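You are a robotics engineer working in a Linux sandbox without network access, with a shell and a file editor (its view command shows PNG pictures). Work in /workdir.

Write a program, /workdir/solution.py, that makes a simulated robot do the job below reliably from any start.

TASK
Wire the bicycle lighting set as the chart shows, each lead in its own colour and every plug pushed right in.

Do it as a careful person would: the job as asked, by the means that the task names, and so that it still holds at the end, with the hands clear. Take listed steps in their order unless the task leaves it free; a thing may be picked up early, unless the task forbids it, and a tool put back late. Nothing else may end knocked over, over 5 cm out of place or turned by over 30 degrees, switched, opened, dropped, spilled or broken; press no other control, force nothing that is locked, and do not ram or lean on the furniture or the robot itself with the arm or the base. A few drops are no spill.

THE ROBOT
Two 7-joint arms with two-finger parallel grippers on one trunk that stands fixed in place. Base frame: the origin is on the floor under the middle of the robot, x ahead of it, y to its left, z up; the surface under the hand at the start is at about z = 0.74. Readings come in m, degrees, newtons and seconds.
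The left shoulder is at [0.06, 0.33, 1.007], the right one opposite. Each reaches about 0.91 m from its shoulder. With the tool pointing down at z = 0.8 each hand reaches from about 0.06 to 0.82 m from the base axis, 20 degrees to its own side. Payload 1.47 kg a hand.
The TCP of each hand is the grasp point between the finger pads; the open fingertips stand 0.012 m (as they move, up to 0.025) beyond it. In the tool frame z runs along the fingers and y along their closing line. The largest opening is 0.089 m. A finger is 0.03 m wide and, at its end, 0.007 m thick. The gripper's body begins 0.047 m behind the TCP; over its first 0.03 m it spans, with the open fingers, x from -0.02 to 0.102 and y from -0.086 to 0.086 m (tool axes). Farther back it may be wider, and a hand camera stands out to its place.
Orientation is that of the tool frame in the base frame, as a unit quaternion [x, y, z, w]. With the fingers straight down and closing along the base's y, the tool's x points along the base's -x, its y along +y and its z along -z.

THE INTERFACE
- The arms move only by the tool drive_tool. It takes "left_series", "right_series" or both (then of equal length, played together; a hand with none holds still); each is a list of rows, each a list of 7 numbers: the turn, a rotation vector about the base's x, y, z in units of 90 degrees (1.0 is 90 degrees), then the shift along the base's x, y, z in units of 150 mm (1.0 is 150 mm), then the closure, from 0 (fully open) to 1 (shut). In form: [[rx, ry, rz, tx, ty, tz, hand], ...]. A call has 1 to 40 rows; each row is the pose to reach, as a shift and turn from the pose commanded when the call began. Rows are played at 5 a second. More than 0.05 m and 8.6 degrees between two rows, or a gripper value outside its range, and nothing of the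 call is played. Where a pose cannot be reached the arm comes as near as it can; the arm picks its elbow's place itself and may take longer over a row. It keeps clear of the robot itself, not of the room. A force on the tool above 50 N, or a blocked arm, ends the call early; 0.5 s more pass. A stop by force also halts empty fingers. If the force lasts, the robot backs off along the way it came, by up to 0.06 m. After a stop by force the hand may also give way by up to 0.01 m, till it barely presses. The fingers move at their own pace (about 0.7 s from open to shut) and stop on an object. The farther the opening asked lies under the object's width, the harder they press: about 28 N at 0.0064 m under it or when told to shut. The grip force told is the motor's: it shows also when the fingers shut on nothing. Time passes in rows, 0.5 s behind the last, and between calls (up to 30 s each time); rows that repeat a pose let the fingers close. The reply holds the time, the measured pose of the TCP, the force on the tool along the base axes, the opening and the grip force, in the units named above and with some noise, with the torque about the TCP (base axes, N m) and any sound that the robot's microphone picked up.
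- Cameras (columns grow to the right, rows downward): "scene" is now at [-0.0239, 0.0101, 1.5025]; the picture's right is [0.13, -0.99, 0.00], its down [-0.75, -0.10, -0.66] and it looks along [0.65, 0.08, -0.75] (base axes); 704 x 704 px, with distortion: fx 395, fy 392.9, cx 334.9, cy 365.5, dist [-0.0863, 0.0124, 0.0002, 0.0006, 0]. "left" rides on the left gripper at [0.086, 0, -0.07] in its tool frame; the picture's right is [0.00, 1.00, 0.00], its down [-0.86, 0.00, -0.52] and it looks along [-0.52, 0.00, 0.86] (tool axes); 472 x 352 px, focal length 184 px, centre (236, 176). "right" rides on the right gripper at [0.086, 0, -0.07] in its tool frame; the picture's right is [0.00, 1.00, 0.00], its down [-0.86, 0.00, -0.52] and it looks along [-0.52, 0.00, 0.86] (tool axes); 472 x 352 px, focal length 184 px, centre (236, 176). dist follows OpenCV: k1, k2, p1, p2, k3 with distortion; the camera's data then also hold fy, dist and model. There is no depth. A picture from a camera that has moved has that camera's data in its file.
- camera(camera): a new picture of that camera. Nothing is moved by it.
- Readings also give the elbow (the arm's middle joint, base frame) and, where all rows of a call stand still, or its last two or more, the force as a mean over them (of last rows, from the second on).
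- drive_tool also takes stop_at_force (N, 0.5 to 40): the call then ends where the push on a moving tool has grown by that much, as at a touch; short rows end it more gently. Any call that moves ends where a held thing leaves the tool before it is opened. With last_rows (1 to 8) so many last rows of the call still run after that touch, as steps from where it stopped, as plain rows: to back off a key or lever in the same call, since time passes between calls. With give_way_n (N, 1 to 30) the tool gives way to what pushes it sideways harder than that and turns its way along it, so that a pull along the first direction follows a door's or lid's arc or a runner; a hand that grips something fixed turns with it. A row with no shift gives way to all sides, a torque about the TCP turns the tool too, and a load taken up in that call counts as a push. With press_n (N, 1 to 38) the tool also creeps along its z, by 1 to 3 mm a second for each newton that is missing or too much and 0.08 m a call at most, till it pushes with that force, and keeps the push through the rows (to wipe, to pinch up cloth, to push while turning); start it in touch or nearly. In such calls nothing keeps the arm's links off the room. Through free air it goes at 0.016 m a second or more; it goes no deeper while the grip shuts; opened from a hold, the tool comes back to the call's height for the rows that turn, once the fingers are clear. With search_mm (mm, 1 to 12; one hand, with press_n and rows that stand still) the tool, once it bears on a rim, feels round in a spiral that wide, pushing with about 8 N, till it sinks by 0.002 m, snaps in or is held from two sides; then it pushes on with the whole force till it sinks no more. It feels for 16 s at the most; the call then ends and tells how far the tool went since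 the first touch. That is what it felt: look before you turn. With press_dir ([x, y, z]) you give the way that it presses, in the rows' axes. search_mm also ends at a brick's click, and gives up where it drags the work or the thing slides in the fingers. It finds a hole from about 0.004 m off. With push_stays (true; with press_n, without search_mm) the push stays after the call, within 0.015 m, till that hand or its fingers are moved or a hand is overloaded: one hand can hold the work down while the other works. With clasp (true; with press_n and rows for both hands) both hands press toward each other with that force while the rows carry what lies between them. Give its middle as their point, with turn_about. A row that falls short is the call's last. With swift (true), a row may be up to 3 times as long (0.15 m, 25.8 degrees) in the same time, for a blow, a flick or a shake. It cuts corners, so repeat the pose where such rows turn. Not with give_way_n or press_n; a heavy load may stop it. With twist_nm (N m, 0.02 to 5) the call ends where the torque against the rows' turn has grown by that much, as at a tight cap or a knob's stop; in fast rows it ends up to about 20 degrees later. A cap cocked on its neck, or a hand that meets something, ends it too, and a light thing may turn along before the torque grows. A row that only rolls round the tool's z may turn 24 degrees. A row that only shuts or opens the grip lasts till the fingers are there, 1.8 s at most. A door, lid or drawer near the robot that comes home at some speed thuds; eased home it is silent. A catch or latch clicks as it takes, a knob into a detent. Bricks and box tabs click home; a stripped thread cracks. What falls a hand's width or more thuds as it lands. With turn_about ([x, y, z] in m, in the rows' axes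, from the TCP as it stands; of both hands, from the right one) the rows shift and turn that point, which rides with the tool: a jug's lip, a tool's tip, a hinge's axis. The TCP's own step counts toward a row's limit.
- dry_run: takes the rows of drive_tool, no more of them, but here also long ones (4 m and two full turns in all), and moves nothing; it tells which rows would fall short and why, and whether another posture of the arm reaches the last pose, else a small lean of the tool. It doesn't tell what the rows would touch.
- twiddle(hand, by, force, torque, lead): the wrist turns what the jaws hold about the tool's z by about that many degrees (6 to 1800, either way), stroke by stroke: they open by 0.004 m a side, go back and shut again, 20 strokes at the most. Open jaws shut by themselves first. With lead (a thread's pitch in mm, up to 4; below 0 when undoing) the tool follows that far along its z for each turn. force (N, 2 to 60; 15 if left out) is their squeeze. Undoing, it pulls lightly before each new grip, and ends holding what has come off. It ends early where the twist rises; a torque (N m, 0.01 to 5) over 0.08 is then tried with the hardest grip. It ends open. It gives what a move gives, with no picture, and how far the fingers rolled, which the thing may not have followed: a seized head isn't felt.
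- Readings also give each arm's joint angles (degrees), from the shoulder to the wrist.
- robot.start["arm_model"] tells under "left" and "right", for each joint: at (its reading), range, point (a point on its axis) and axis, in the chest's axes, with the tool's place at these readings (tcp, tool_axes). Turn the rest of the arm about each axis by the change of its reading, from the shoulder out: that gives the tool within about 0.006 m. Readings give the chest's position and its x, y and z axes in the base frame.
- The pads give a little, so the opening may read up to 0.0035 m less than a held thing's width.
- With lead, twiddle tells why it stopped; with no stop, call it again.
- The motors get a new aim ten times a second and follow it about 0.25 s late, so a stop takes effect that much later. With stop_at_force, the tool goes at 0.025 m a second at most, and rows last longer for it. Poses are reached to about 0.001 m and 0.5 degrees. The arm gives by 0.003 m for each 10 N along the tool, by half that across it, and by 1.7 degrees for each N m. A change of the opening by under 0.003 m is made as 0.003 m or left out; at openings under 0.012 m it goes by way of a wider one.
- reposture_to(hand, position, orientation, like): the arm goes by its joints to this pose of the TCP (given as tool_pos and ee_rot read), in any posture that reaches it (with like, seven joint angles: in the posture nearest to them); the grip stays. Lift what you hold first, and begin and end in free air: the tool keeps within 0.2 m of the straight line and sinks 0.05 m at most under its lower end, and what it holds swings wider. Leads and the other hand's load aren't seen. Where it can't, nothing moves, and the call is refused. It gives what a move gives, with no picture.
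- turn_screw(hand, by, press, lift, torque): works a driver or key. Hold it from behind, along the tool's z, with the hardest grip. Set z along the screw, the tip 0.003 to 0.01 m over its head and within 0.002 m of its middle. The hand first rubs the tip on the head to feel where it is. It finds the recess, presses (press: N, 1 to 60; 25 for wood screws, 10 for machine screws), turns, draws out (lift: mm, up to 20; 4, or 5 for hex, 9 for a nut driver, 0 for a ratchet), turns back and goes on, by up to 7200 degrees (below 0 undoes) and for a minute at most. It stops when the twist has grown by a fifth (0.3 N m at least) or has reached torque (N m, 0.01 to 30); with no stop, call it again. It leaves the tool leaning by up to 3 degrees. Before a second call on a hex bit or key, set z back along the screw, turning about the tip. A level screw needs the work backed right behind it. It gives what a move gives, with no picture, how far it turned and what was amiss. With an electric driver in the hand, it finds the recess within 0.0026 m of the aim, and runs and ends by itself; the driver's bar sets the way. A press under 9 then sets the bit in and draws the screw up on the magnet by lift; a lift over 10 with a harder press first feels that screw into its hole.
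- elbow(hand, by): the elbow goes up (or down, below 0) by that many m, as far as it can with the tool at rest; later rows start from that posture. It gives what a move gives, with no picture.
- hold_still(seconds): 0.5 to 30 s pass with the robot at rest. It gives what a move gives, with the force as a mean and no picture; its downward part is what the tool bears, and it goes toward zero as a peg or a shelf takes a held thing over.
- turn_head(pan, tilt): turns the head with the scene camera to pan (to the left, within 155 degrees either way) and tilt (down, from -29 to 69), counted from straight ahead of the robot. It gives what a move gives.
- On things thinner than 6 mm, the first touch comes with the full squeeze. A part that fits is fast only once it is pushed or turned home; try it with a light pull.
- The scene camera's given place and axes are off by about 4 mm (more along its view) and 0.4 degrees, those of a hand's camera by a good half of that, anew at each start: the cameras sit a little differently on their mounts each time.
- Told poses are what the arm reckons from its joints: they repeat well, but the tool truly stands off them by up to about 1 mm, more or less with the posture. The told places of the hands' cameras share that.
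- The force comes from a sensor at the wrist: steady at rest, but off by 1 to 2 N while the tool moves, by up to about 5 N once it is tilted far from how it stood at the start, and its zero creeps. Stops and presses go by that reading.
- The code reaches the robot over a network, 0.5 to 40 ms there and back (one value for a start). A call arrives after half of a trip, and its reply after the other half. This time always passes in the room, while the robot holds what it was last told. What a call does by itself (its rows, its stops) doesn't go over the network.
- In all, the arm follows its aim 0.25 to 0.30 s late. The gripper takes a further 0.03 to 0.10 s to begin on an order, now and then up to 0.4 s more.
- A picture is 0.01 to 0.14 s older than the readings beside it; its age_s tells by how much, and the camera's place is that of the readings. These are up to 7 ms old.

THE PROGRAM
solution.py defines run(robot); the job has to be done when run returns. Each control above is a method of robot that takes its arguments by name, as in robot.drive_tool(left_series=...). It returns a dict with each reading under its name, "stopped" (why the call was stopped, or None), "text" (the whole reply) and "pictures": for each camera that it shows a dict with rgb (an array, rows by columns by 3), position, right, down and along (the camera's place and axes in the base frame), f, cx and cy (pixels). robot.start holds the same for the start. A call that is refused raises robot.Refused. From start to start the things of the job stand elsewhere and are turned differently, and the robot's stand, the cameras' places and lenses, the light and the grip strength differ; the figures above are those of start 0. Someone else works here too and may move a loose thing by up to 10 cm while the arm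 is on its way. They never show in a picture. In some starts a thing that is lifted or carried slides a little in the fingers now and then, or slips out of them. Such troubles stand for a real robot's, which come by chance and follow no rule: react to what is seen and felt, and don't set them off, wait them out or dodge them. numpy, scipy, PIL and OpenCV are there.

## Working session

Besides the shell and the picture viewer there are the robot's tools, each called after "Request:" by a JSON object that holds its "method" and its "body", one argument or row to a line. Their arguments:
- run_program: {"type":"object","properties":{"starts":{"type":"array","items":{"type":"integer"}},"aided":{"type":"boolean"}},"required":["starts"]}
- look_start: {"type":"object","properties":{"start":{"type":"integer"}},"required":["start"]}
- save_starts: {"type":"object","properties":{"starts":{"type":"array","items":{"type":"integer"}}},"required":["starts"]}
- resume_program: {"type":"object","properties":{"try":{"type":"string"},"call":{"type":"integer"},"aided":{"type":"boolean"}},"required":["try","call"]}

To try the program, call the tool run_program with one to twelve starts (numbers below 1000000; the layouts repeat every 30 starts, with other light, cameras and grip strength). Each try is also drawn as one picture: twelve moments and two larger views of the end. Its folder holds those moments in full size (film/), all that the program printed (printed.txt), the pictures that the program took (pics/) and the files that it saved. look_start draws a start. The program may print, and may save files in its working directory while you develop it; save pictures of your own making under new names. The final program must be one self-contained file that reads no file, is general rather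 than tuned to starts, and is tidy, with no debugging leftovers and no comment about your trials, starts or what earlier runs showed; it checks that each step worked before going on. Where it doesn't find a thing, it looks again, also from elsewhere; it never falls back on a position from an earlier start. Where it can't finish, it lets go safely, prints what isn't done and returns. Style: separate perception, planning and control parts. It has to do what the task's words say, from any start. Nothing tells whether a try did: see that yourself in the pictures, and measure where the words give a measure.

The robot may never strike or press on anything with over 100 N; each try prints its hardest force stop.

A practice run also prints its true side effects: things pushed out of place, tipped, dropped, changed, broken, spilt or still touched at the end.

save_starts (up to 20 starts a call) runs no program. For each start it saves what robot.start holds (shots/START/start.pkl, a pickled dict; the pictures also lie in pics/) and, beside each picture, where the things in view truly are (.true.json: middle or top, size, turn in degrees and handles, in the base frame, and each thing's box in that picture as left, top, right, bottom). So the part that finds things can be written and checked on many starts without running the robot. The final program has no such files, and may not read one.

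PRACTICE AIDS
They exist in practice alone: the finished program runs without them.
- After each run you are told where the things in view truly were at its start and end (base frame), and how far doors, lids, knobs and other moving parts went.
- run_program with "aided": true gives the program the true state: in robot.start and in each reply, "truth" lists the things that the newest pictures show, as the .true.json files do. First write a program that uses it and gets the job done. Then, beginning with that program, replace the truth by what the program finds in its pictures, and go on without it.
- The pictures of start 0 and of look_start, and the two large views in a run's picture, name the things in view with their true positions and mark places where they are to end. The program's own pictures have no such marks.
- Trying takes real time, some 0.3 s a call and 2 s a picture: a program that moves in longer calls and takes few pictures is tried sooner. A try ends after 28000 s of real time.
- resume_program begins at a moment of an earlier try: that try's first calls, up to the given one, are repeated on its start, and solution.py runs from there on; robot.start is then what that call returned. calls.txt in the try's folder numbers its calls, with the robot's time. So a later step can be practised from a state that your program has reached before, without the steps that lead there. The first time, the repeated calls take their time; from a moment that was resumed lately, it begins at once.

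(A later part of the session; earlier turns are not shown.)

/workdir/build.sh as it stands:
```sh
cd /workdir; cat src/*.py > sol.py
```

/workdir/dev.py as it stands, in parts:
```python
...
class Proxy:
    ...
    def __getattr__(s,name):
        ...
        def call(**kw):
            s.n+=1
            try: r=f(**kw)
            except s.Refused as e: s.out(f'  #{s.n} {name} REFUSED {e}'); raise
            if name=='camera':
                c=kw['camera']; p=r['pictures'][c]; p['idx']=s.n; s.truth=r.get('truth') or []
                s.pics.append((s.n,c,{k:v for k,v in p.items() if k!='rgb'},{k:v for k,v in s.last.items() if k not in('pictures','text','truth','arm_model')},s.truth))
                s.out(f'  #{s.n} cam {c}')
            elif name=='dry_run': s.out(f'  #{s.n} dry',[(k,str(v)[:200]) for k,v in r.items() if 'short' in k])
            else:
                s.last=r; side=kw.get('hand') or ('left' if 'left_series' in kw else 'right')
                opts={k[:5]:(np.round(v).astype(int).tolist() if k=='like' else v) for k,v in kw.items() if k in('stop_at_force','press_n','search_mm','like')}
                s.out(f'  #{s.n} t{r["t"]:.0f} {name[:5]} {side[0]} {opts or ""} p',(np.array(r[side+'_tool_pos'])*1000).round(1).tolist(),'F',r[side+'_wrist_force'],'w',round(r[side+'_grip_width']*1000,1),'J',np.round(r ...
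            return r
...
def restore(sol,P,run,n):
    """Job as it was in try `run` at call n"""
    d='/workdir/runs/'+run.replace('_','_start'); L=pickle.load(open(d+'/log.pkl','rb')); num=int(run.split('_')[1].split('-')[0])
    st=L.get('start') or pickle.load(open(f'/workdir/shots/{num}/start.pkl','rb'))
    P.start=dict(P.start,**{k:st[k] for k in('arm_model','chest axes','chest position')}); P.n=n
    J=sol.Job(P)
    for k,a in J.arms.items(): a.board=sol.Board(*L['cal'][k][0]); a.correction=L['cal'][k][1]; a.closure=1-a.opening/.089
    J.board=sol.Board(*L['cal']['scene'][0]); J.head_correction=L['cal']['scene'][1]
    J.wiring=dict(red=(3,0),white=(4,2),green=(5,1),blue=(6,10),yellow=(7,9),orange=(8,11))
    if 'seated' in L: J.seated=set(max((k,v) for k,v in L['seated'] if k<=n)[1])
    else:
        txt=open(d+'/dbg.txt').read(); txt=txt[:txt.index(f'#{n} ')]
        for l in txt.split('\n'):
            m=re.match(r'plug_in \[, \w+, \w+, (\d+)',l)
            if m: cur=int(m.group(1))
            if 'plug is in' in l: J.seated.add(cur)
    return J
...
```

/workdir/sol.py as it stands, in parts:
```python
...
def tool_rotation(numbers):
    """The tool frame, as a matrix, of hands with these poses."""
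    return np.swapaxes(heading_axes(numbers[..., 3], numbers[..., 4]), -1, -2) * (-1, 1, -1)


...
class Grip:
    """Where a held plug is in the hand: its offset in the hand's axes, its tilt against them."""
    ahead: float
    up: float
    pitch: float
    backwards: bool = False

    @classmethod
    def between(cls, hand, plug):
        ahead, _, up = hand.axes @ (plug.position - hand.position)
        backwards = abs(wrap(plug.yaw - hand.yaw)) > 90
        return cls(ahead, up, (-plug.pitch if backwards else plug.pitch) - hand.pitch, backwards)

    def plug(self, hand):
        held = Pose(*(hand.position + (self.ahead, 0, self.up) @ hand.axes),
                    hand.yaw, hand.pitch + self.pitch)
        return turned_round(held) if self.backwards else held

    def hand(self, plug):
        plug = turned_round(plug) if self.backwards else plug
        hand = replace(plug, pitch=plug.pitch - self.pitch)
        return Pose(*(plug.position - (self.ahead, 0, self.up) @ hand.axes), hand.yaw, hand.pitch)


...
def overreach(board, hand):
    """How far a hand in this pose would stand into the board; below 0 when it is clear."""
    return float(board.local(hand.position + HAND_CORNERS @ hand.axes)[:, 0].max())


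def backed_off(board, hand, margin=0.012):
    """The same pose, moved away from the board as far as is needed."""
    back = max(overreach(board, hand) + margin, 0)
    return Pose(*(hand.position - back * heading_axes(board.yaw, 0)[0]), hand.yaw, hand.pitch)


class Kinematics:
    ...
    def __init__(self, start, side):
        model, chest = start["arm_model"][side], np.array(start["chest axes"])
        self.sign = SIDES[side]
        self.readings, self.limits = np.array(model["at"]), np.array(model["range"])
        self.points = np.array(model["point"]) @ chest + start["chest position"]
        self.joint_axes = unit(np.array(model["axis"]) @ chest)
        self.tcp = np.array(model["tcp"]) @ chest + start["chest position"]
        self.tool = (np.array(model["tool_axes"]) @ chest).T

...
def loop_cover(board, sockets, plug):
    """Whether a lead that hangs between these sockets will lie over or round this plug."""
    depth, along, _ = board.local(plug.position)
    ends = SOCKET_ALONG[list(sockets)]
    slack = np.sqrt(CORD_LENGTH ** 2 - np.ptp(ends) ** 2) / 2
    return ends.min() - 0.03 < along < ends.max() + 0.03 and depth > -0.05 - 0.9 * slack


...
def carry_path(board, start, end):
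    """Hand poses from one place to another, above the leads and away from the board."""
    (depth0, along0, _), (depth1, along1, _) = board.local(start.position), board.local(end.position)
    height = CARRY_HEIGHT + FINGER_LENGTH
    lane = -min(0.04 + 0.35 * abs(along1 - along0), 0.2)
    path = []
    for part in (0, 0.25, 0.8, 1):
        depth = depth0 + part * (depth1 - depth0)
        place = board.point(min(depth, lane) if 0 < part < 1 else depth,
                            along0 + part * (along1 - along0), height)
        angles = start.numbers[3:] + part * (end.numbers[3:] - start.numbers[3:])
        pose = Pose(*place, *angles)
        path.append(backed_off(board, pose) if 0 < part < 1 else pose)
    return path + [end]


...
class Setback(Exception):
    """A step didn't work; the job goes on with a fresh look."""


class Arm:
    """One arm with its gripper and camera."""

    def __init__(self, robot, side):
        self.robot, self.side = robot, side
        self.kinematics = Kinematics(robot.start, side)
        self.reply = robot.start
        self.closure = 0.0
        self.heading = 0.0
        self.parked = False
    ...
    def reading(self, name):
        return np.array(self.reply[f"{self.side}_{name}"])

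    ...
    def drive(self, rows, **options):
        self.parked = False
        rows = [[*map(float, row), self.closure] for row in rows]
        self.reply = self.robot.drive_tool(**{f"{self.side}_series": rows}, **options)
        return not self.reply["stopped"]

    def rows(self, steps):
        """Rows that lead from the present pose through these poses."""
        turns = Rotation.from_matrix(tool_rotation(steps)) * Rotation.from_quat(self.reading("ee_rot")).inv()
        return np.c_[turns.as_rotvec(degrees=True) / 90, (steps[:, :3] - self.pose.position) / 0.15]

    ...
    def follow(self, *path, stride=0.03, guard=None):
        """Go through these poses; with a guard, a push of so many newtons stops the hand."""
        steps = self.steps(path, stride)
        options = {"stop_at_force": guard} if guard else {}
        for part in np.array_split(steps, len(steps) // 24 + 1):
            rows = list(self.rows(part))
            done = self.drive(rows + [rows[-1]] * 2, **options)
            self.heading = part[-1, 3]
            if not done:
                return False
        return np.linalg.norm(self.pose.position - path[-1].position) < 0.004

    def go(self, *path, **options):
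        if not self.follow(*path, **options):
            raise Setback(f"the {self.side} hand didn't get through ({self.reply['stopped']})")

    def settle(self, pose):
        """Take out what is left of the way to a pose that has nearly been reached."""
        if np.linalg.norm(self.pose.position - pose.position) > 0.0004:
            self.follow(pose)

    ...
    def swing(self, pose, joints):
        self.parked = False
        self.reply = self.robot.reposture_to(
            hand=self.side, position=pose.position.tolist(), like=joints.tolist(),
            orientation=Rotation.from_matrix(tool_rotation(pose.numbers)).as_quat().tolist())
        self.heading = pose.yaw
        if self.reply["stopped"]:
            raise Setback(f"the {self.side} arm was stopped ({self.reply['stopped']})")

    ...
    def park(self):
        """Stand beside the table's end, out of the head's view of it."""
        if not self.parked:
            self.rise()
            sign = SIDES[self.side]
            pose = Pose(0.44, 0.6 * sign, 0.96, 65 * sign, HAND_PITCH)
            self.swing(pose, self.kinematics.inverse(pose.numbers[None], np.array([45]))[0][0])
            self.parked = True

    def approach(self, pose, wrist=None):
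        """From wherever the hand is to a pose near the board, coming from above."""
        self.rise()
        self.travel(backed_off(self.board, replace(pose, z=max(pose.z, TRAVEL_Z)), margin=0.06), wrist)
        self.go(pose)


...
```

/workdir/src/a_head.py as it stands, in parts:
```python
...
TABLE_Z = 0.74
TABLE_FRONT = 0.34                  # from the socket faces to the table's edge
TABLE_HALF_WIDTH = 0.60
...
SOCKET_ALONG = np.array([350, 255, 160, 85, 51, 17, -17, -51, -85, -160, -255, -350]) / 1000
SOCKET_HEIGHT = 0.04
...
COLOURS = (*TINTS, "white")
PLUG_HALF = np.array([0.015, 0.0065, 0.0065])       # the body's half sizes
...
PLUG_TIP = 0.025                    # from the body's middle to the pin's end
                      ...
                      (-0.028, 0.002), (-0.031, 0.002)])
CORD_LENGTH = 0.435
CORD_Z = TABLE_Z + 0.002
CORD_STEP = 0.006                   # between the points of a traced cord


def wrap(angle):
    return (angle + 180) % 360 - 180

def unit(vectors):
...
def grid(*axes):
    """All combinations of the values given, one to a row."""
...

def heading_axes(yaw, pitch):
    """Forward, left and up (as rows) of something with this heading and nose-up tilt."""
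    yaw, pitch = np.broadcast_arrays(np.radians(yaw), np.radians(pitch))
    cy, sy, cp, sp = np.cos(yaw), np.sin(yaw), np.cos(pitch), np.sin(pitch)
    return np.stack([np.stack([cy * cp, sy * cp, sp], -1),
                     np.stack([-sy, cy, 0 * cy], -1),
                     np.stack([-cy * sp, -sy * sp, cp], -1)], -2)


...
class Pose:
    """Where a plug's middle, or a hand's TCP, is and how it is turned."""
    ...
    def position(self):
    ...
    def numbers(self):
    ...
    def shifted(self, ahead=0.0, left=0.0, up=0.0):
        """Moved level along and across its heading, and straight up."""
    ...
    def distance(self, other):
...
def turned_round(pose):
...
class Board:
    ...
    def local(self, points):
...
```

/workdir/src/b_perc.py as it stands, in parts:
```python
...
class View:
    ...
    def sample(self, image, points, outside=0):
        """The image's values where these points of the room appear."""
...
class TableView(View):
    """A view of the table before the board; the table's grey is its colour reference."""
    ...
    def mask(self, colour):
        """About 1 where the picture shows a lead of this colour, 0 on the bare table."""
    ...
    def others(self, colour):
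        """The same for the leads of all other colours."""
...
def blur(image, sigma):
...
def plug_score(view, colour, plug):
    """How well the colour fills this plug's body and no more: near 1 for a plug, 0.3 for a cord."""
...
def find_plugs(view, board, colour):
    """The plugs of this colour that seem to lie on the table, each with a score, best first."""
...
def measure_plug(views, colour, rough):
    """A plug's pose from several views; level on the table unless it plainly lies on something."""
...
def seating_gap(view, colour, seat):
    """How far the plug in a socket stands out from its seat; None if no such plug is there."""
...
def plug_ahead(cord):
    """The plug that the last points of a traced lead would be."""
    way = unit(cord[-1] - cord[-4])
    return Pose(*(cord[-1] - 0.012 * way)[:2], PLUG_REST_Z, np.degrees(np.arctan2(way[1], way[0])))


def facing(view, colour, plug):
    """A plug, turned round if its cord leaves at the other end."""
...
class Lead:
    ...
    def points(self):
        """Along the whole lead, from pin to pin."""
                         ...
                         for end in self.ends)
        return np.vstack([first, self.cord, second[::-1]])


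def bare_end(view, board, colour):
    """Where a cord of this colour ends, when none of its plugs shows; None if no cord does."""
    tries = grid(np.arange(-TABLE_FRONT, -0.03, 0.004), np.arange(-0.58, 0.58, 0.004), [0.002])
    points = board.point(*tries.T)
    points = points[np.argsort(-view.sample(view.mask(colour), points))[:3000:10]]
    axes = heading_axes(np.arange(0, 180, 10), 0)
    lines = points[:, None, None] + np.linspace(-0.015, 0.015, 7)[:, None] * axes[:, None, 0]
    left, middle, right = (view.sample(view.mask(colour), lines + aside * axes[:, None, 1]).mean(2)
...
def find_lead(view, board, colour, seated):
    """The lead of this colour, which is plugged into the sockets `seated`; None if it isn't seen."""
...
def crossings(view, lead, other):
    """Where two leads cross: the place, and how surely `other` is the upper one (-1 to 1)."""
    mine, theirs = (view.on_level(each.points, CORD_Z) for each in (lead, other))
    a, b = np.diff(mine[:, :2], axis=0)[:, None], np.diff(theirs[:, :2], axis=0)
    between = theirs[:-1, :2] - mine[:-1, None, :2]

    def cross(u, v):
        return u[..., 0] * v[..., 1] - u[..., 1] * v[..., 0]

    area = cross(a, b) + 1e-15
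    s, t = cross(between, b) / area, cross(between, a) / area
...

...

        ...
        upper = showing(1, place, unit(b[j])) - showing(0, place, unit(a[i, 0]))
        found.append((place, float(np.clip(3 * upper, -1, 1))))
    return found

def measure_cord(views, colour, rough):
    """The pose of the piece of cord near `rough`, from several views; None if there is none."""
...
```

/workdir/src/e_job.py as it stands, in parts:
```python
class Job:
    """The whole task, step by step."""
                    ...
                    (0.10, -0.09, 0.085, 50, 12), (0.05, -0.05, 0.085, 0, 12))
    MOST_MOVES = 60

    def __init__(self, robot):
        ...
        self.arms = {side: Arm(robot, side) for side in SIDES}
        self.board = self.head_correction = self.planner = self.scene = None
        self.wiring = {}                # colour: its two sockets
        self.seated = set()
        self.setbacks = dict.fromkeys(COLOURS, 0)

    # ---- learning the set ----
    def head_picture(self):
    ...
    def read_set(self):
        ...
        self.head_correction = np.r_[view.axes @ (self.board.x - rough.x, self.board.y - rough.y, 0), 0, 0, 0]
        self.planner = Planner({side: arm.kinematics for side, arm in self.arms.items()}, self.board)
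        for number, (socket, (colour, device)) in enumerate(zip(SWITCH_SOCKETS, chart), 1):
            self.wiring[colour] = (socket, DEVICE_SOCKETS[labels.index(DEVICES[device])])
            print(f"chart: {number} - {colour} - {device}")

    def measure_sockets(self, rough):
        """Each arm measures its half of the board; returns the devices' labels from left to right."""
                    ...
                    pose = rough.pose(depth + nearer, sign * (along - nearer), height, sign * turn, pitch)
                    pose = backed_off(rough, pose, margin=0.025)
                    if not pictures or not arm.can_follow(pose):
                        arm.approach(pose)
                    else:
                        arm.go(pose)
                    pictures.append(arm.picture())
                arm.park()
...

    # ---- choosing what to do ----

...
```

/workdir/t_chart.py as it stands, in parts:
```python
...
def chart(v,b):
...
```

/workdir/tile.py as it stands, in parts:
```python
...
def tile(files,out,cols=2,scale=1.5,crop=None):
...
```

View /workdir/v/a.png

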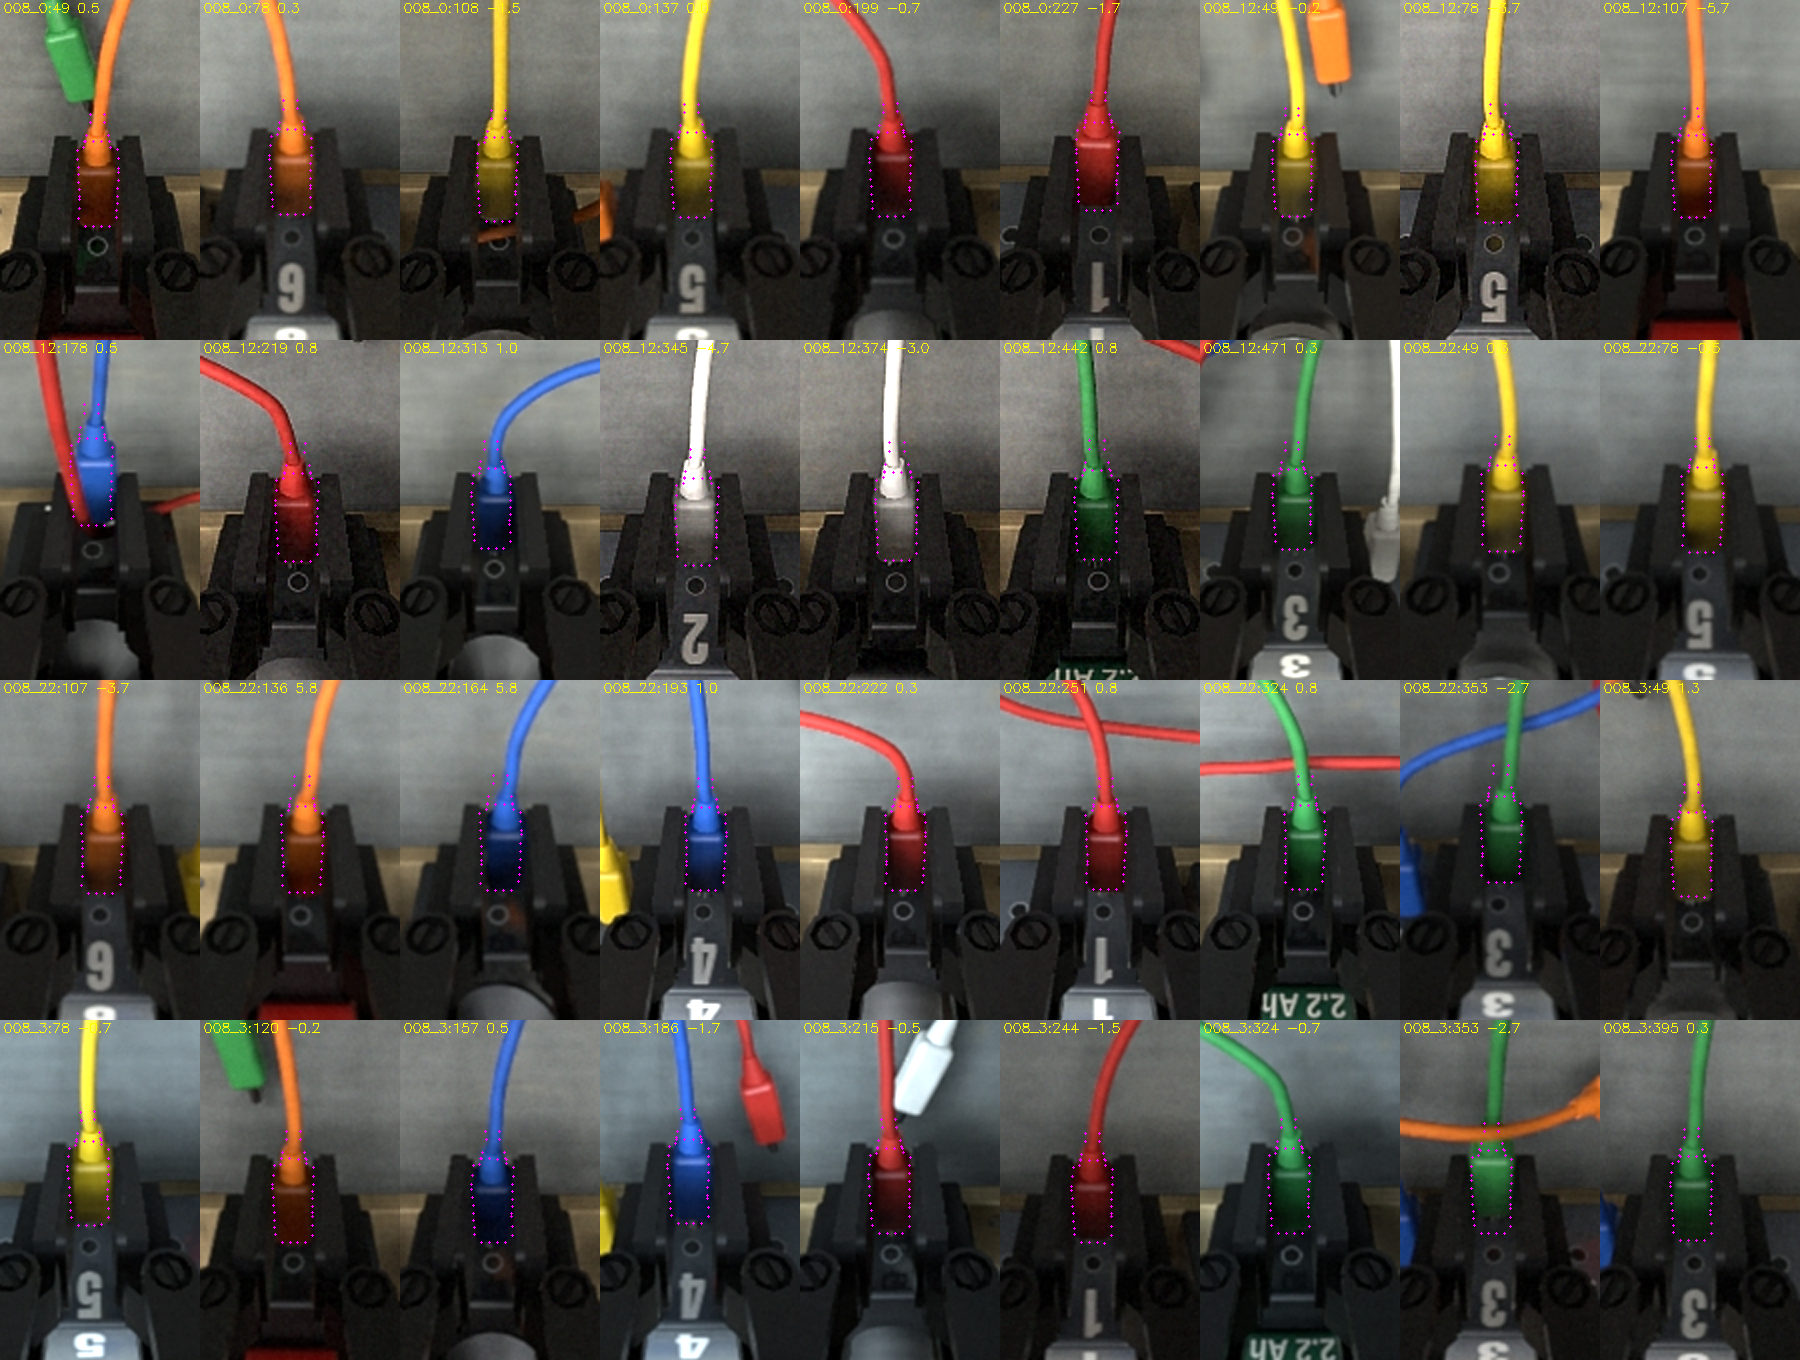

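```bash
cd /workdir; python - <<'EOF'
h=open('src/a_head.py').read()
h=h.replace('CORD_LENGTH = 0.435','CORD_LENGTH = 0.425')
h=h.replace('''CORD_STEP = 0.006                   # between the points of a traced cord
''','''CORD_STEP = 0.006                   # between the points of a traced cord
# A lead springs back to a U.  Its left half, from the plug's middle to the bend.
HALF_LEAD = np.array([(0, 33), (-48, 34), (-71, 37), (-117, 49), (-141, 52), (-164, 50),
                      (-186, 40), (-201, 23), (-206, 8)]) / 1000
''')
h=h.replace('''def heading_axes(''','''def bearing(vectors):
    return np.degrees(np.arctan2(vectors[..., 1], vectors[..., 0]))


def cross(u, v):
    """The upward part of the cross product."""
    return u[..., 0] * v[..., 1] - u[..., 1] * v[..., 0]


def heading_axes(''')
open('src/a_head.py','w').write(h)

s=open('src/b_perc.py').read()
s=s.replace('''    def cross(u, v):
        return u[..., 0] * v[..., 1] - u[..., 1] * v[..., 0]

    area''','''    area''').replace('''    between = theirs[:-1, :2] - mine[:-1, None, :2]

    area''','''    between = theirs[:-1, :2] - mine[:-1, None, :2]
    area''')
s=s.replace("PLUG_REST_Z, np.degrees(np.arctan2(way[1], way[0])))","PLUG_REST_Z, bearing(way))")
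s=s.replace('''        return np.vstack([first, self.cord, second[::-1]])


def bare_end''','''        return np.vstack([first, self.cord, second[::-1]])

    @property
    def turning(self):
        """1 if it bends to the left on its way from the first end, else -1."""
        points = self.points - self.points[0]
        return 1 if cross(points[:-1], points[1:]).sum() > 0 else -1


def bare_end''')
s=s.replace('''    """Where two leads cross: the place, and how surely `other` is the upper one (-1 to 1)."""''','''    """For each place where two leads cross: how surely `other` is the upper one (-1 to 1)."""''')
s=s.replace("found.append((place, float(np.clip(3 * upper, -1, 1))))","found.append(float(np.clip(3 * upper, -1, 1)))")
i=s.index('def measure_cord')
s=s[:i]+'''class Layout:
    """The leads as they lie at one moment, and the free room between them."""

    CELL = 0.003

    def __init__(self, scene, board, leads):
        self.scene, self.board, self.leads = scene, board, leads
        self._room = {}

    def room(self, colour, points):
        """How far these points are from the nearest lead of another colour."""
        corner = np.array([-TABLE_FRONT - 0.12, -TABLE_HALF_WIDTH])
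        if colour not in self._room:
            depth, along = np.meshgrid(np.arange(corner[0], -0.02, self.CELL),
                                       np.arange(corner[1], TABLE_HALF_WIDTH, self.CELL), indexing="ij")
            seen = self.scene.sample(self.scene.others(colour), self.board.point(depth, along, 0.002))
            free = np.uint8((seen < 0.33) | (depth < 0.01 - TABLE_FRONT))
            for lead in self.leads.values():
                if lead.colour != colour:
                    cells = (self.board.local(lead.points)[:, :2] - corner) / self.CELL
                    cv2.polylines(free, [np.int32(np.round(cells[:, ::-1]))], False, 0)
            self._room[colour] = cv2.distanceTransform(free, cv2.DIST_L2, 5) * self.CELL
        cells = np.round((self.board.local(points)[..., :2] - corner) / self.CELL).astype(int)
        cells = np.clip(cells, 0, np.array(self._room[colour].shape) - 1)
        return self._room[colour][cells[..., 0], cells[..., 1]]

    def lies_over(self, upper, lower):
        """How surely one lead lies over another somewhere (-1 to 1)."""
        return max(crossings(self.scene, self.leads[lower], self.leads[upper]), default=-1)


def measure_cord(views, colour, rough):
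    """The pose of the piece of cord near `rough`, from several views; None if there is none."""
    tries = grid(np.arange(-0.018, 0.0181, 0.001), np.arange(-0.03, 0.04, 0.001), np.arange(-30, 31, 6))
    middles = rough.position + tries[:, :1] * rough.axes[1]
    middles[:, 2] = CORD_Z + tries[:, 1]
    axes = heading_axes(rough.yaw + tries[:, 2], 0)
    points = middles[:, None] + np.linspace(-0.01, 0.01, 7)[:, None] * axes[:, None, 0]
    ridges = []
    for view in views:
        left, middle, right = (view.sample(blur(view.mask(colour), 1), points + aside * axes[:, None, 1]).mean(1)
                               for aside in (0.004, 0, -0.004))
        ridges.append(middle - (left + right) / 2)
    scores = (np.min(ridges, 0) + np.mean(ridges, 0)) / 2
    best = (scores - 3 * abs(tries[:, 1])).argmax()
    return Pose(*middles[best], rough.yaw + tries[best, 2]) if np.min(ridges, 0)[best] > 0.15 else None


def highest_beside(views, colour, pose, inner):
    """The top of whatever lies where the fingers are to go; -inf if nothing does.

    Nearer than `inner` to the middle line, only other colours count.
    """
    heights = np.arange(CORD_Z, TABLE_Z + 0.05, 0.002)
    spots = grid(np.arange(-0.018, 0.0181, 0.001), np.arange(-0.018, 0.0181, 0.001), heights)
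    points = spots @ heading_axes(pose.yaw, 0) + (pose.x, pose.y, 0)
    foreign = np.array([view.sample(view.others(colour), points) for view in views]) > 0.4
    own = np.array([view.sample(view.mask(colour), points) for view in views]) > 0.4
    filled = (foreign | own).all(0) & ((foreign.sum(0) >= 2) | (abs(spots[:, 1]) > inner) & own.all(0))
    filled = filled.reshape(-1, len(heights))
    middles = np.sort((filled * heights).sum(1) / np.maximum(filled.sum(1), 1))
    return float(middles[-10]) + 0.002 if middles[-10] > 0 else -np.inf


'''
open('src/b_perc.py','w').write(s)
EOF
cat > src/c_plan.py <<'EOF'
# ============================================================================
# Planning
# ============================================================================

SIDES = {"left": 1, "right": -1}
HAND_PITCH = 6                      # the hand leans back by this much on a level plug
GRIP_BACK = 0.0035                  # so that the fingers end short of the socket's face
FINGER_LENGTH = 0.025               # beyond the TCP, with the fingers nearly shut
FINGER_HALF_WIDTH = 0.015
TOUCH_Z = TABLE_Z + FINGER_LENGTH   # the TCP's height when the fingertips are on the table
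CARRY_HEIGHT = 0.07
TRAVEL_Z = 0.93

# Corners of the hand (ahead, left, up from the TCP) that must stay off the board.
HAND_CORNERS = np.vstack([grid((-0.024, 0.024), (-0.03, 0.03), [-FINGER_LENGTH]),
                          grid((-0.025, 0.025), (-0.066, 0.066), [0.06]),
                          grid([-0.106], (-0.022, 0.022), [0.06])])


# ---- the hand and what it holds --------------------------------------------

def tool_rotation(numbers):
    """The tool frame, as a matrix, of hands with these poses."""
    return np.swapaxes(heading_axes(numbers[..., 3], numbers[..., 4]), -1, -2) * (-1, 1, -1)


def many_poses(points, z, yaw, pitch=0):
    """The numbers of poses above these points, one to a row."""
    return np.stack(np.broadcast_arrays(points[..., 0], points[..., 1], z, yaw, pitch), -1)


@dataclass(frozen=True)
class Grip:
    """Where a held plug is in the hand: its offset in the hand's axes, its tilt against them."""
    ahead: float
    up: float
    pitch: float

    @classmethod
    def between(cls, hand, plug):
        ahead, _, up = hand.axes @ (plug.position - hand.position)
        return cls(ahead, up, plug.pitch - hand.pitch)

    def hand(self, plug):
        hand = replace(plug, pitch=plug.pitch - self.pitch)
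        return Pose(*(plug.position - (self.ahead, 0, self.up) @ hand.axes), hand.yaw, hand.pitch)


def grasp_pose(plug, floor=TABLE_Z):
    """The hand's pose for taking a plug, with the fingertips just above `floor`."""
    pitch = HAND_PITCH + float(np.clip(plug.pitch, -15, 12))
    tips = plug.position - GRIP_BACK * plug.axes[0]
    lowest = FINGER_HALF_WIDTH * abs(np.sin(np.radians(pitch)))
    tips[2] = max(tips[2] - 0.0037, TABLE_Z + 0.0012 + lowest, floor + 0.0003 + lowest)
    return Pose(*(tips + FINGER_LENGTH * heading_axes(plug.yaw, pitch)[2]), plug.yaw, pitch)


def overreach(board, hand):
    """How far a hand in this pose would stand into the board; below 0 when it is clear."""
    return float(board.local(hand.position + HAND_CORNERS @ hand.axes)[:, 0].max())


def backed_off(board, hand, margin=0.012):
    """The same pose, moved away from the board as far as is needed."""
    back = max(overreach(board, hand) + margin, 0)
    return Pose(*(hand.position - back * heading_axes(board.yaw, 0)[0]), hand.yaw, hand.pitch)


def lookouts(board, hand):
    """Hand poses that show a thing from above and from both sides before it is gripped."""
    level = replace(hand, z=max(hand.z, TOUCH_Z), pitch=HAND_PITCH)
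    return [backed_off(board, pose) for pose in (
        replace(level, pitch=0).shifted(ahead=0.055, up=0.085),
        level.shifted(ahead=0.015, left=0.045, up=0.06),
        level.shifted(ahead=0.015, left=-0.045, up=0.06))]


def carry_path(board, start, end):
    """Hand poses from one place to another, above the leads and away from the board."""
    (depth0, along0, _), (depth1, along1, _) = board.local(start.position), board.local(end.position)
    lane = -min(0.04 + 0.35 * abs(along1 - along0), 0.2)
    path = []
    for part in (0, 0.25, 0.8, 1):
        depth = depth0 + part * (depth1 - depth0)
        place = board.point(min(depth, lane) if 0 < part < 1 else depth,
                            along0 + part * (along1 - along0), CARRY_HEIGHT + FINGER_LENGTH)
        pose = Pose(*place, *(start.numbers[3:] + part * (end.numbers[3:] - start.numbers[3:])))
        path.append(backed_off(board, pose) if 0 < part < 1 else pose)
    return path + [end]


# ---- the arms' reach --------------------------------------------------------

SWIVELS = (-40, -20, 0, 20, 40, 58, 72)


@dataclass(frozen=True)
class Posture:
    """An arm, the range that its wrist works in, and the angle of its third joint.

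    The wrist rolls a little less than a full turn, and its gap lies near the heading of
    the sockets.  So there are two ranges of headings, one on each side of the gap, and a
    thing has to be taken and put in the same range.
    """
    side: str
    wrist: int
    swivel: int


POSTURES = [Posture(side, wrist, swivel) for side in SIDES for wrist in (0, 1) for swivel in SWIVELS]


def limit_strain(room):
    """0 for a joint that is well inside its range, 1 near its end, inf beyond."""
    return np.where(room > 4, np.clip(1 - room / 20, 0, 1), np.inf)


class Kinematics:
    """An arm's joint angles for a hand that points down, tabled by distance and height."""

    RADII = np.arange(0.1, 0.95, 0.01)
    HEIGHTS = np.arange(0.72, 1.2, 0.05)
    ELBOW_RANGE = (42, 175)         # a straighter or more folded arm is too weak or too cramped
    WRIST_LENGTH = 0.27

    def __init__(self, start, side):
        model, chest = start["arm_model"][side], np.array(start["chest axes"])
        self.sign, self.readings = SIDES[side], np.array(model["at"])
        self.points = np.array(model["point"]) @ chest + start["chest position"]
        self.joint_axes = unit(np.array(model["axis"]) @ chest)
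        self.tcp = np.array(model["tcp"]) @ chest + start["chest position"]
        self.tool = (np.array(model["tool_axes"]) @ chest).T
        limits = np.array(model["range"])
        limits[3], self.roll_limit = self.ELBOW_RANGE, limits[6, 1]

        radius, z, swivel = grid(self.RADII, self.HEIGHTS, SWIVELS).T
        joints, reached = self.inverse(np.c_[self.points[0, :2] + np.outer(radius, (1, 0)), z], swivel)
        room = np.minimum(joints - limits[:, 0], limits[:, 1] - joints)[:, 1:6].min(1)
        strain = np.where(reached, limit_strain(room) + abs(swivel - 15) / 150, np.inf)
        self.strain = strain.reshape(len(self.RADII), len(self.HEIGHTS), -1)
        self.table = joints.reshape(*self.strain.shape, 7)

    def forward(self, joints):
        turn, shift = np.tile(np.eye(3), (len(joints), 1, 1)), np.zeros((len(joints), 3))
        points, axes = [], []
        for point, axis, angle in zip(self.points, self.joint_axes, (joints - self.readings).T):
            points.append(turn @ point + shift)
            axes.append(turn @ axis)
            turn = turn @ Rotation.from_rotvec(angle[:, None] * axis, degrees=True).as_matrix()
            shift = points[-1] - turn @ point
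        return turn @ self.tcp + shift, turn @ self.tool, np.stack(points, 1), np.stack(axes, 1)

    def inverse(self, places, swivel):
        """Joint angles, with the third one given, for a hand heading straight ahead."""
        joints = np.array([0, 25, 0, 110, 0, 55, -180]) + np.outer(swivel, (-0.8, 0, 1, 0, -0.4, 0, 0.4))
        wanted = tool_rotation(np.zeros(5))
        for _ in range(20):
            tcp, tool, points, axes = self.forward(joints)
            twist = Rotation.from_matrix(wanted @ np.swapaxes(tool, 1, 2)).as_rotvec()
            error = np.c_[places - tcp, 0.3 * twist]
            rates = np.concatenate([np.cross(axes, tcp[:, None] - points), 0.3 * axes], 2)
            rates[:, 2] = 0
            normal = np.swapaxes(rates, 1, 2) @ rates + 1e-4 * np.eye(6)
            step = (rates @ np.linalg.solve(normal, error[..., None]))[..., 0]
            joints += np.degrees(step) * 0.3 / np.maximum(abs(step).max(1, keepdims=True), 0.3)
        return joints, abs(error).max(1) < 5e-4

    def look_up(self, numbers):
        """The table's cells for these poses, and their bearings from the shoulder."""
        lean = heading_axes(numbers[..., 3], numbers[..., 4])[..., 2, :] - (0, 0, 1)
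        place = numbers[..., :3] + self.WRIST_LENGTH * lean
        reach = place[..., :2] - self.points[0, :2]
        cells = tuple(np.searchsorted((axis[1:] + axis[:-1]) / 2, value) for axis, value in
                      ((self.RADII, np.linalg.norm(reach, axis=-1)), (self.HEIGHTS, place[..., 2])))
        return cells, bearing(reach)

    def strains(self, numbers):
        """The strain of each of this arm's POSTURES in these poses; inf where it can't be taken."""
        cells, direction = self.look_up(numbers)
        roll = self.table[..., 6][cells] + self.sign * (numbers[..., 3] - direction)[..., None]
        return np.concatenate([self.strain[cells] + limit_strain(self.roll_limit - abs(roll + turn))
                               for turn in (0, 360)], -1)

    def joints(self, pose, posture):
        cells, direction = self.look_up(pose.numbers)
        turns = np.array([-self.sign * direction, 0, 0, 0, 0, 0,
                          self.sign * (pose.yaw - direction) + 360 * posture.wrist])
        return self.table[cells][SWIVELS.index(posture.swivel)] + turns


# ---- the next move -----------------------------------------------------------

@dataclass(frozen=True)
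class Wiring:
    """Take the plug at `place` to its socket."""
    colour: str
    posture: Posture
    place: Pose
    socket: int


@dataclass(frozen=True)
class Shift:
    """Take a lead by the piece of cord at `place`, lift it out and lay it down along `path`."""
    colour: str
    posture: Posture
    place: Pose
    path: list


def resting_lead(step, turning):
    """A lead at rest as its cord's point `step` sees it: points from one plug's middle to the other's."""
    corners = np.vstack([HALF_LEAD, HALF_LEAD[::-1] * (1, -1)]) * (1, turning)
    run = np.r_[0, np.cumsum(np.linalg.norm(np.diff(corners, axis=0), axis=1))]
    stations = np.r_[0, PLUG_TIP + np.arange(0, CORD_LENGTH, CORD_STEP), run[-1]]
    points = np.stack([np.interp(stations, run, part) for part in (*corners.T, 0 * run)], -1)
    return (points - points[step + 1]) @ heading_axes(bearing(points[step + 3] - points[step - 1]), 0).T


def loop_cover(board, sockets, plug):
    """Whether a lead that hangs between these sockets will lie over or round this plug."""
    depth, along, _ = board.local(plug.position)
    ends = SOCKET_ALONG[list(sockets)]
    slack = np.sqrt(CORD_LENGTH ** 2 - np.ptp(ends) ** 2) / 2
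    return ends.min() - 0.03 < along < ends.max() + 0.03 and depth > -0.05 - 0.85 * slack


class Planner:
    """Chooses the next move.

    A plug is wired only when its lead lies on top of the others, within a short way of its
    sockets, and one posture serves both to take it and to push it in.  Otherwise the lead is
    first lifted by its cord and laid down where all this holds.
    """

    LONGEST_DRAG = 0.45             # from a socket to the plug that is left on the table
    MOST_STRAIN = 2.4

    def __init__(self, kinematics, board, chart):
        self.kinematics, self.board, self.chart = kinematics, board, chart
        self.seats = np.array([board.seat(socket).position for socket in range(len(SOCKET_ALONG))])
        self.pushing = np.max([self.strains(many_poses(self.seats, z, board.yaw, HAND_PITCH))
                               for z in (0.8, 0.87)], 0)
        self.failures = []          # since anything last moved: place, and penalty by posture
        self.uppermost = None       # the colour of the lead that was last lifted out

    def strains(self, numbers):
        return np.concatenate([arm.strains(numbers) for arm in self.kinematics.values()], -1)

    def taking(self, points, yaw):
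        """The strain of each posture in looking at and gripping things that lie like this."""
        lookout = points + 0.045 * heading_axes(yaw, 0)[..., 0, :]
        return np.maximum(self.strains(many_poses(points, TOUCH_Z, yaw, HAND_PITCH)),
                          self.strains(many_poses(lookout, TOUCH_Z + 0.085, yaw)))

    def note_success(self, move):
        self.failures = []
        if isinstance(move, Shift):
            self.uppermost = move.colour
        elif move.colour != self.uppermost:
            self.uppermost = None

    def note_failure(self, move, blocked):
        alike = [(other.side, other.wrist) == (move.posture.side, move.posture.wrist) for other in POSTURES]
        self.failures.append((move.place.position, 0.6 + 0.7 * np.array(alike) + 3 * blocked))

    def penalty(self, point):
        return sum(cost for place, cost in self.failures if np.linalg.norm(place - point) < 0.025)

    def targets(self, lead):
        """The socket for each end, such that the cord doesn't cross itself."""
        sockets = sorted(self.chart[lead.colour])
        reverse = lead.turning < 0 if lead.sockets[0] is None else lead.sockets[0] != sockets[0]
        return sockets[::-1] if reverse else sockets

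    def order(self, layout):
        """The unfinished leads in the order in which the fewest are buried or dragged about."""
        def harm(first, later):
            lead, other = layout.leads[first], layout.leads[later]
            swept = [*self.board.local(lead.points)[:, 1], *SOCKET_ALONG[list(self.chart[first])]]
            total = (layout.lies_over(later, first) > -0.3) + 3 * (len(other.loose) < len(lead.loose))
            for plug in (other.ends[end] for end in other.loose):
                total += 0.5 * loop_cover(self.board, self.chart[first], plug)
                total += 0.1 * (min(swept) < self.board.local(plug.position)[1] < max(swept))
            return total + 5 * (first != self.uppermost and later == self.uppermost)

        colours = [colour for colour, lead in layout.leads.items() if lead.loose]
        harms = {pair: harm(*pair) for pair in itertools.permutations(colours, 2)}
        return min(itertools.permutations(colours),
                   key=lambda order: sum(harms[pair] for pair in itertools.combinations(order, 2)))

    def moves(self, layout, colour):
        """A move for this lead, or None."""
        lead = layout.leads[colour]
        return self.wiring(layout, lead) or self.shift(layout, lead) or self.wiring(layout, lead, True)

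    def wiring(self, layout, lead, anyhow=False):
        """The best way to wire one of a lead's plugs as it lies, or None."""
        doubt = 0.7 if lead.colour == self.uppermost else -0.3
        if not anyhow and (any(lead.hidden) or any(
                layout.lies_over(other, lead.colour) > doubt for other in layout.leads if other != lead.colour)):
            return None
        sockets = self.targets(lead)
        drags = [np.linalg.norm(self.seats[sockets[end]] - lead.ends[1 - end].position) for end in (0, 1)]
        for end in sorted(lead.loose, key=lambda end: -drags[end]):
            plug = lead.ends[end]
            costs = np.maximum(self.taking(plug.position, plug.yaw), self.pushing[sockets[end]])
            costs += self.penalty(plug.position)
            far = len(lead.loose) == 2 and drags[end] > self.LONGEST_DRAG and lead.colour != self.uppermost
            clear = not lead.hidden[end] and overreach(self.board, grasp_pose(plug)) < 0
            if clear and costs.min() < self.MOST_STRAIN and (anyhow or not far):
                return Wiring(lead.colour, POSTURES[costs.argmin()], plug, sockets[end])
            if not anyhow and drags[end] > drags[1 - end] + 0.05:
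                break
        return None

    def plug_costs(self, layout, colour, points, yaw, socket):
        """How badly plugs in these places would lie for being wired."""
        line = points[:, None] + np.linspace(-0.03, 0.03, 5)[:, None] * heading_axes(yaw, 0)[:, None, 0]
        costs = 8 * np.clip(1 - layout.room(colour, line).min(1) / 0.04, 0, 1) ** 2
        costs += np.minimum(np.maximum(self.taking(points, wrap(yaw)), self.pushing[socket]).min(1), 4)
        costs += 4 * np.linalg.norm(points - self.seats[socket], axis=1) + abs(wrap(yaw - self.board.yaw)) / 200
        depth, along, _ = self.board.local(points).T
        nearest = -0.065 - 0.04 * abs(np.sin(np.radians(yaw - self.board.yaw)))
        inside = (depth > 0.035 - TABLE_FRONT) & (depth < nearest) & (abs(along) < TABLE_HALF_WIDTH - 0.06)
        return np.where(inside, costs, np.inf)

    def resting_place(self, layout, move):
        """Where to put down a plug that didn't go in."""
        depth, along, turn = grid(np.arange(-0.28, -0.07, 0.015), np.arange(-0.5, 0.5, 0.015), (-30, 0, 30)).T
        points, yaw = self.board.point(depth, along, PLUG_HALF[2]), self.board.yaw + turn
        costs = self.plug_costs(layout, move.colour, points, yaw, move.socket)
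        costs += self.taking(points, yaw)[:, POSTURES.index(move.posture)]
        other = self.seats[sum(self.chart[move.colour]) - move.socket]
        costs += 50 * np.maximum(np.linalg.norm(points - other, axis=1) - 0.75 * CORD_LENGTH, 0)
        return Pose(*points[costs.argmin()], yaw[costs.argmin()])

    def shift(self, layout, lead):
        """The best way to lift a lead out and lay it down, or None."""
        options = [self.laying(layout, lead, *hold) for hold in self.holds(layout, lead)]
        cost, move = min(options, key=lambda option: option[0], default=(np.inf, None))
        return move if np.isfinite(cost) else None

    def holds(self, layout, lead):
        """A few places to take a lead by: the cord's step, its pose there, and a cost."""
        cord, full = lead.cord, int(CORD_LENGTH / CORD_STEP)
        ideal = full / 2 if len(lead.loose) == 2 else full - 15
        holds = []
        for step in range(5, min(len(cord) - 2, full - 5)):
            place = Pose(*cord[step], bearing(cord[step + 2] - cord[step - 2]))
            rest = np.vstack([lead.points[:step + 1], lead.points[step + 16:]])
            room = min(layout.room(lead.colour, cord[step - 2:step + 3]).min(),
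                       np.linalg.norm(rest[:, :2] - cord[step, :2], axis=1).min())
            cost = 8 * max(1 - room / 0.03, 0) ** 2 + abs(step - ideal) * 0.04 * len(lead.loose) ** 2
            cost += 30 * (place.z - CORD_Z) + np.min(self.penalty(place.position))
            reach = self.taking(place.position, np.array([place.yaw, wrap(place.yaw + 180)]))
            holds.append((cost + reach.min(), step, place, cost))
        chosen = []
        for total, step, place, cost in sorted(holds, key=lambda hold: hold[0]):
            if np.isfinite(total) and all(abs(step - other) >= 6 for other, _, _ in chosen):
                chosen.append((step, place, cost))
        return chosen[:6]

    def headroom(self, lead, step, points):
        """How high a cord can be lifted above these points; below 0 where its socket holds it back."""
        if lead.sockets[0] is None:
            return np.full(points.shape[:-1], np.inf)
        span = np.linalg.norm((points - lead.cord[0])[..., :2], axis=-1)
        spare = max(step * CORD_STEP - 0.055, 0) ** 2 - span ** 2
        return np.where(spare > 0, SOCKET_HEIGHT + np.sqrt(abs(spare)), -1)

    def laying(self, layout, lead, step, place, cost):
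        """The best Shift with this hold, and its cost."""
        shape = resting_lead(step, lead.turning)
        strands = [shape[step + 1::-1], shape[step + 1:]]
        plugs = np.array([strands[end][-1] for end in lead.loose])
        middle, length = plugs.mean(0), np.linalg.norm(plugs, axis=1).max() + PLUG_TIP

        depth, along, turn = grid(np.arange(-0.3, -0.07, 0.015), np.arange(-0.52, 0.53, 0.015),
                                  np.arange(-100, 101, 10)).T
        yaw = self.board.yaw + turn - bearing(middle)
        frames = heading_axes(yaw, 0)
        hands = self.board.point(depth, along, 0) - middle @ frames
        touches = hands + (length + 0.01) * unit(middle) @ frames

        costs = cost + abs(wrap(yaw - place.yaw)) / 400
        for end, plug in zip(lead.loose, plugs):
            points = hands + plug @ frames
            heading = yaw + bearing(plug - strands[end][-3])
            costs += self.plug_costs(layout, lead.colour, points, heading, self.targets(lead)[end])
            cord = hands[:, None] + strands[end][::4] @ frames
            costs += 2 * np.mean(layout.room(lead.colour, cord) < 0.01, 1)
            costs += 60 * np.maximum(-TABLE_FRONT - self.board.local(cord)[..., 0], 0).mean(1)
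            if lead.sockets[0] is not None:
                tether = np.linspace(hands, np.broadcast_to(lead.cord[0], hands.shape), 12, axis=1)
                costs += 5 * (np.linalg.norm((tether - points[:, None])[..., :2], axis=2).min(1) < 0.04)
        costs += 25 * np.maximum(length - self.headroom(lead, step, touches), 0)
        costs[(self.headroom(lead, step, hands) < 0) | (self.board.local(hands)[:, 0] > -0.1)] = np.inf

        best = np.argsort(costs)[:6000]
        options = []
        for start in (place, turned_round(place)):
            final = start.yaw + wrap(yaw[best] - place.yaw)
            strains = np.maximum(self.strains(many_poses(hands[best], TOUCH_Z, final)),
                                 self.strains(many_poses(touches[best], TOUCH_Z + length, final)))
            strains = np.maximum(strains, self.taking(start.position, start.yaw))
            totals = costs[best, None] + strains + self.penalty(place.position)
            totals += np.inf if overreach(self.board, start) > -0.005 else 0
            row, posture = np.unravel_index(totals.argmin(), totals.shape)
            end = Pose(*hands[best[row], :2], TOUCH_Z, final[row])
            path = self.lay_path(lead, step, start, end, touches[best[row]], length)
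            options.append((totals.min(), Shift(lead.colour, POSTURES[posture], start, path)))
        return min(options, key=lambda option: option[0])

    def lay_path(self, lead, step, start, end, touch, length):
        """Up until the plugs hang free, over to where they are to touch, and down in an arc."""
        inward = max(0.06 - TABLE_FRONT - self.board.local(start.position)[0], 0)
        top = start.position + inward * heading_axes(self.board.yaw, 0)[0]
        stations = [(start.position, 0.03, start.yaw)]
        stations += [(top + part * (touch - top), length + 0.03, start.yaw + part * (end.yaw - start.yaw))
                     for part in (0, 0.25, 0.5, 0.75, 1)]
        stations += [(touch + np.sin(angle) * (end.position - touch), max(length * np.cos(angle), 0.008), end.yaw)
                     for angle in np.linspace(0, np.pi / 2, 7)]
        path = [Pose(*point[:2], TOUCH_Z + min(height, max(self.headroom(lead, step, point), 0.03)), yaw)
                for point, height, yaw in stations]
        return [backed_off(self.board, pose, margin=0.005) for pose in path]


EOF
cat > src/d_ctrl.py <<'EOF'
# ============================================================================
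# Control
# ============================================================================

FULL_OPENING = 0.089
PLUG_OPENING = 0.022
CORD_OPENING = 0.015


class Setback(Exception):
    """A step didn't work; the job goes on with a fresh look."""


class Blocked(Setback):
    """The fingers can't get at this place."""


class Arm:
    """One arm with its gripper and camera."""

    def __init__(self, robot, side):
        self.robot, self.side = robot, side
        self.kinematics = Kinematics(robot.start, side)
        self.reply = robot.start
        self.closure = 0.0
        self.heading = 0.0
        self.parked = False
        self.board = self.correction = None     # as this arm measures them

    def reading(self, name):
        return np.array(self.reply[f"{self.side}_{name}"])

    @property
    def pose(self):
        forward = -Rotation.from_quat(self.reading("ee_rot")).as_matrix()[:, 0]
        return Pose(*self.reading("tool_pos"), self.heading + wrap(bearing(forward) - self.heading),
                    np.degrees(np.arcsin(forward[2])))

    @property
    def opening(self):
        return float(self.reading("grip_width"))

    @property
    def heard_snap(self):
        return "snap" in str(self.reply.get("heard"))

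    def picture(self):
        return self.robot.camera(camera=self.side)["pictures"][self.side]

    def look(self):
        return TableView(self.picture(), self.board, self.correction)

    def look_from(self, pose):
        self.go(pose)
        return self.look()

    def drive(self, rows, **options):
        self.parked = False
        rows = [[*map(float, row), self.closure] for row in rows]
        self.reply = self.robot.drive_tool(**{f"{self.side}_series": rows}, **options)
        return not self.reply["stopped"]

    def rows(self, steps):
        """Rows that lead from the present pose through these poses."""
        turns = Rotation.from_matrix(tool_rotation(steps)) * Rotation.from_quat(self.reading("ee_rot")).inv()
        return np.c_[turns.as_rotvec(degrees=True) / 90, (steps[:, :3] - self.pose.position) / 0.15]

    def steps(self, path, stride, turn=7):
        steps, here = [], self.pose.numbers
        for there in (pose.numbers for pose in path):
            way = there - here
            count = int(max(np.linalg.norm(way[:3]) / stride, np.linalg.norm(way[3:]) / turn)) + 1
            steps += list(here + np.outer(np.arange(1, count + 1) / count, way))
            here = there
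        return np.array(steps)

    def follow(self, *path, stride=0.03, guard=None):
        """Go through these poses; with a guard, a push of so many newtons stops the hand."""
        steps = self.steps(path, stride)
        options = {"stop_at_force": guard} if guard else {}
        for part in np.array_split(steps, len(steps) // 24 + 1):
            rows = list(self.rows(part))
            done = self.drive(rows + [rows[-1]] * 2, **options)
            self.heading = part[-1, 3]
            if not done:
                return False
        return np.linalg.norm(self.pose.position - path[-1].position) < 0.004

    def go(self, *path, **options):
        if not self.follow(*path, **options):
            raise Setback(f"the {self.side} hand didn't get through ({self.reply['stopped']})")

    def settle(self, pose):
        """Take out what is left of the way to a pose that has nearly been reached."""
        if np.linalg.norm(self.pose.position - pose.position) > 0.0004:
            self.follow(pose)

    def can_follow(self, *path):
        rows = [[*map(float, row), self.closure] for row in self.rows(self.steps(path, 0.09, 25)[:40])]
        return not any("short" in key for key in self.robot.dry_run(**{f"{self.side}_series": rows}))

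    def set_opening(self, opening):
        self.closure = 1 - opening / FULL_OPENING
        self.drive(np.zeros((2, 6)))

    def press(self, direction, force, seconds, **options):
        self.drive(np.zeros((int(5 * seconds), 6)), press_n=force,
                   press_dir=[float(part) for part in direction], **options)

    def push_along(self, direction):
        return float(-self.reading("wrist_force") @ direction)

    def swing(self, pose, posture):
        """Through free air to a pose, into this posture."""
        self.parked = False
        self.reply = self.robot.reposture_to(
            hand=self.side, position=pose.position.tolist(), like=self.kinematics.joints(pose, posture).tolist(),
            orientation=Rotation.from_matrix(tool_rotation(pose.numbers)).as_quat().tolist())
        self.heading = pose.yaw
        if self.reply["stopped"]:
            raise Setback(f"the {self.side} arm was stopped ({self.reply['stopped']})")

    def release(self):
        """Open the fingers and draw them straight up; open wider if they catch on something."""
        start = self.pose
        for opening in (PLUG_OPENING, 0.035, 0.05):
            self.set_opening(opening)
            if self.follow(start.shifted(up=0.02), start.shifted(up=0.06), stride=0.02, guard=4):
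                return
            self.follow(start.shifted(up=0.003), guard=4)
        raise Setback(f"the {self.side} hand is caught")

    def rise(self):
        if self.pose.z < TRAVEL_Z - 0.01:
            low = replace(self.pose, z=max(self.pose.z, TABLE_Z + 0.12))
            self.follow(low, backed_off(self.board, replace(self.pose, z=TRAVEL_Z), margin=0.06))

    def park(self):
        """Stand beside the table's end, out of the head's view of it."""
        if not self.parked:
            self.rise()
            sign = SIDES[self.side]
            self.swing(Pose(0.44, 0.6 * sign, 0.96, 65 * sign, HAND_PITCH), Posture(self.side, 0, 40))
            self.parked = True

    def approach(self, pose, posture=None):
        """From wherever the hand is to a pose near the board, coming from above."""
        high = backed_off(self.board, replace(pose, z=max(pose.z, TRAVEL_Z)), margin=0.06)
        if posture is None:
            strains = self.kinematics.strains(np.array([pose.numbers, high.numbers])).max(0)
            posture = [each for each in POSTURES if each.side == self.side][strains.argmin()]
        self.rise()
        self.swing(high, posture)
        self.go(pose)

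    def visit(self, pose):
        """To a pose above the leads, directly if the arm is at work and can."""
        if self.parked or not self.can_follow(pose):
            self.approach(pose)
        else:
            self.go(pose)


EOF
python - <<'EOF'
s=open('/workdir/src/e_job.py').read()
i=s.index('    # ---- choosing what to do ----')
head=s[:i]
head=head.replace('''        self.board = self.head_correction = self.planner = self.scene = None
        self.wiring = {}                # colour: its two sockets
        self.seated = set()
        self.setbacks = dict.fromkeys(COLOURS, 0)
''','''        self.board = self.head_correction = self.planner = self.layout = None
        self.chart = {}                 # colour: its two sockets
        self.seated = set()
        self.missed = set()             # sockets that a plug has failed to go into
        self.tries = dict.fromkeys(COLOURS, 0)
''')
head=head.replace('''        self.planner = Planner({side: arm.kinematics for side, arm in self.arms.items()}, self.board)
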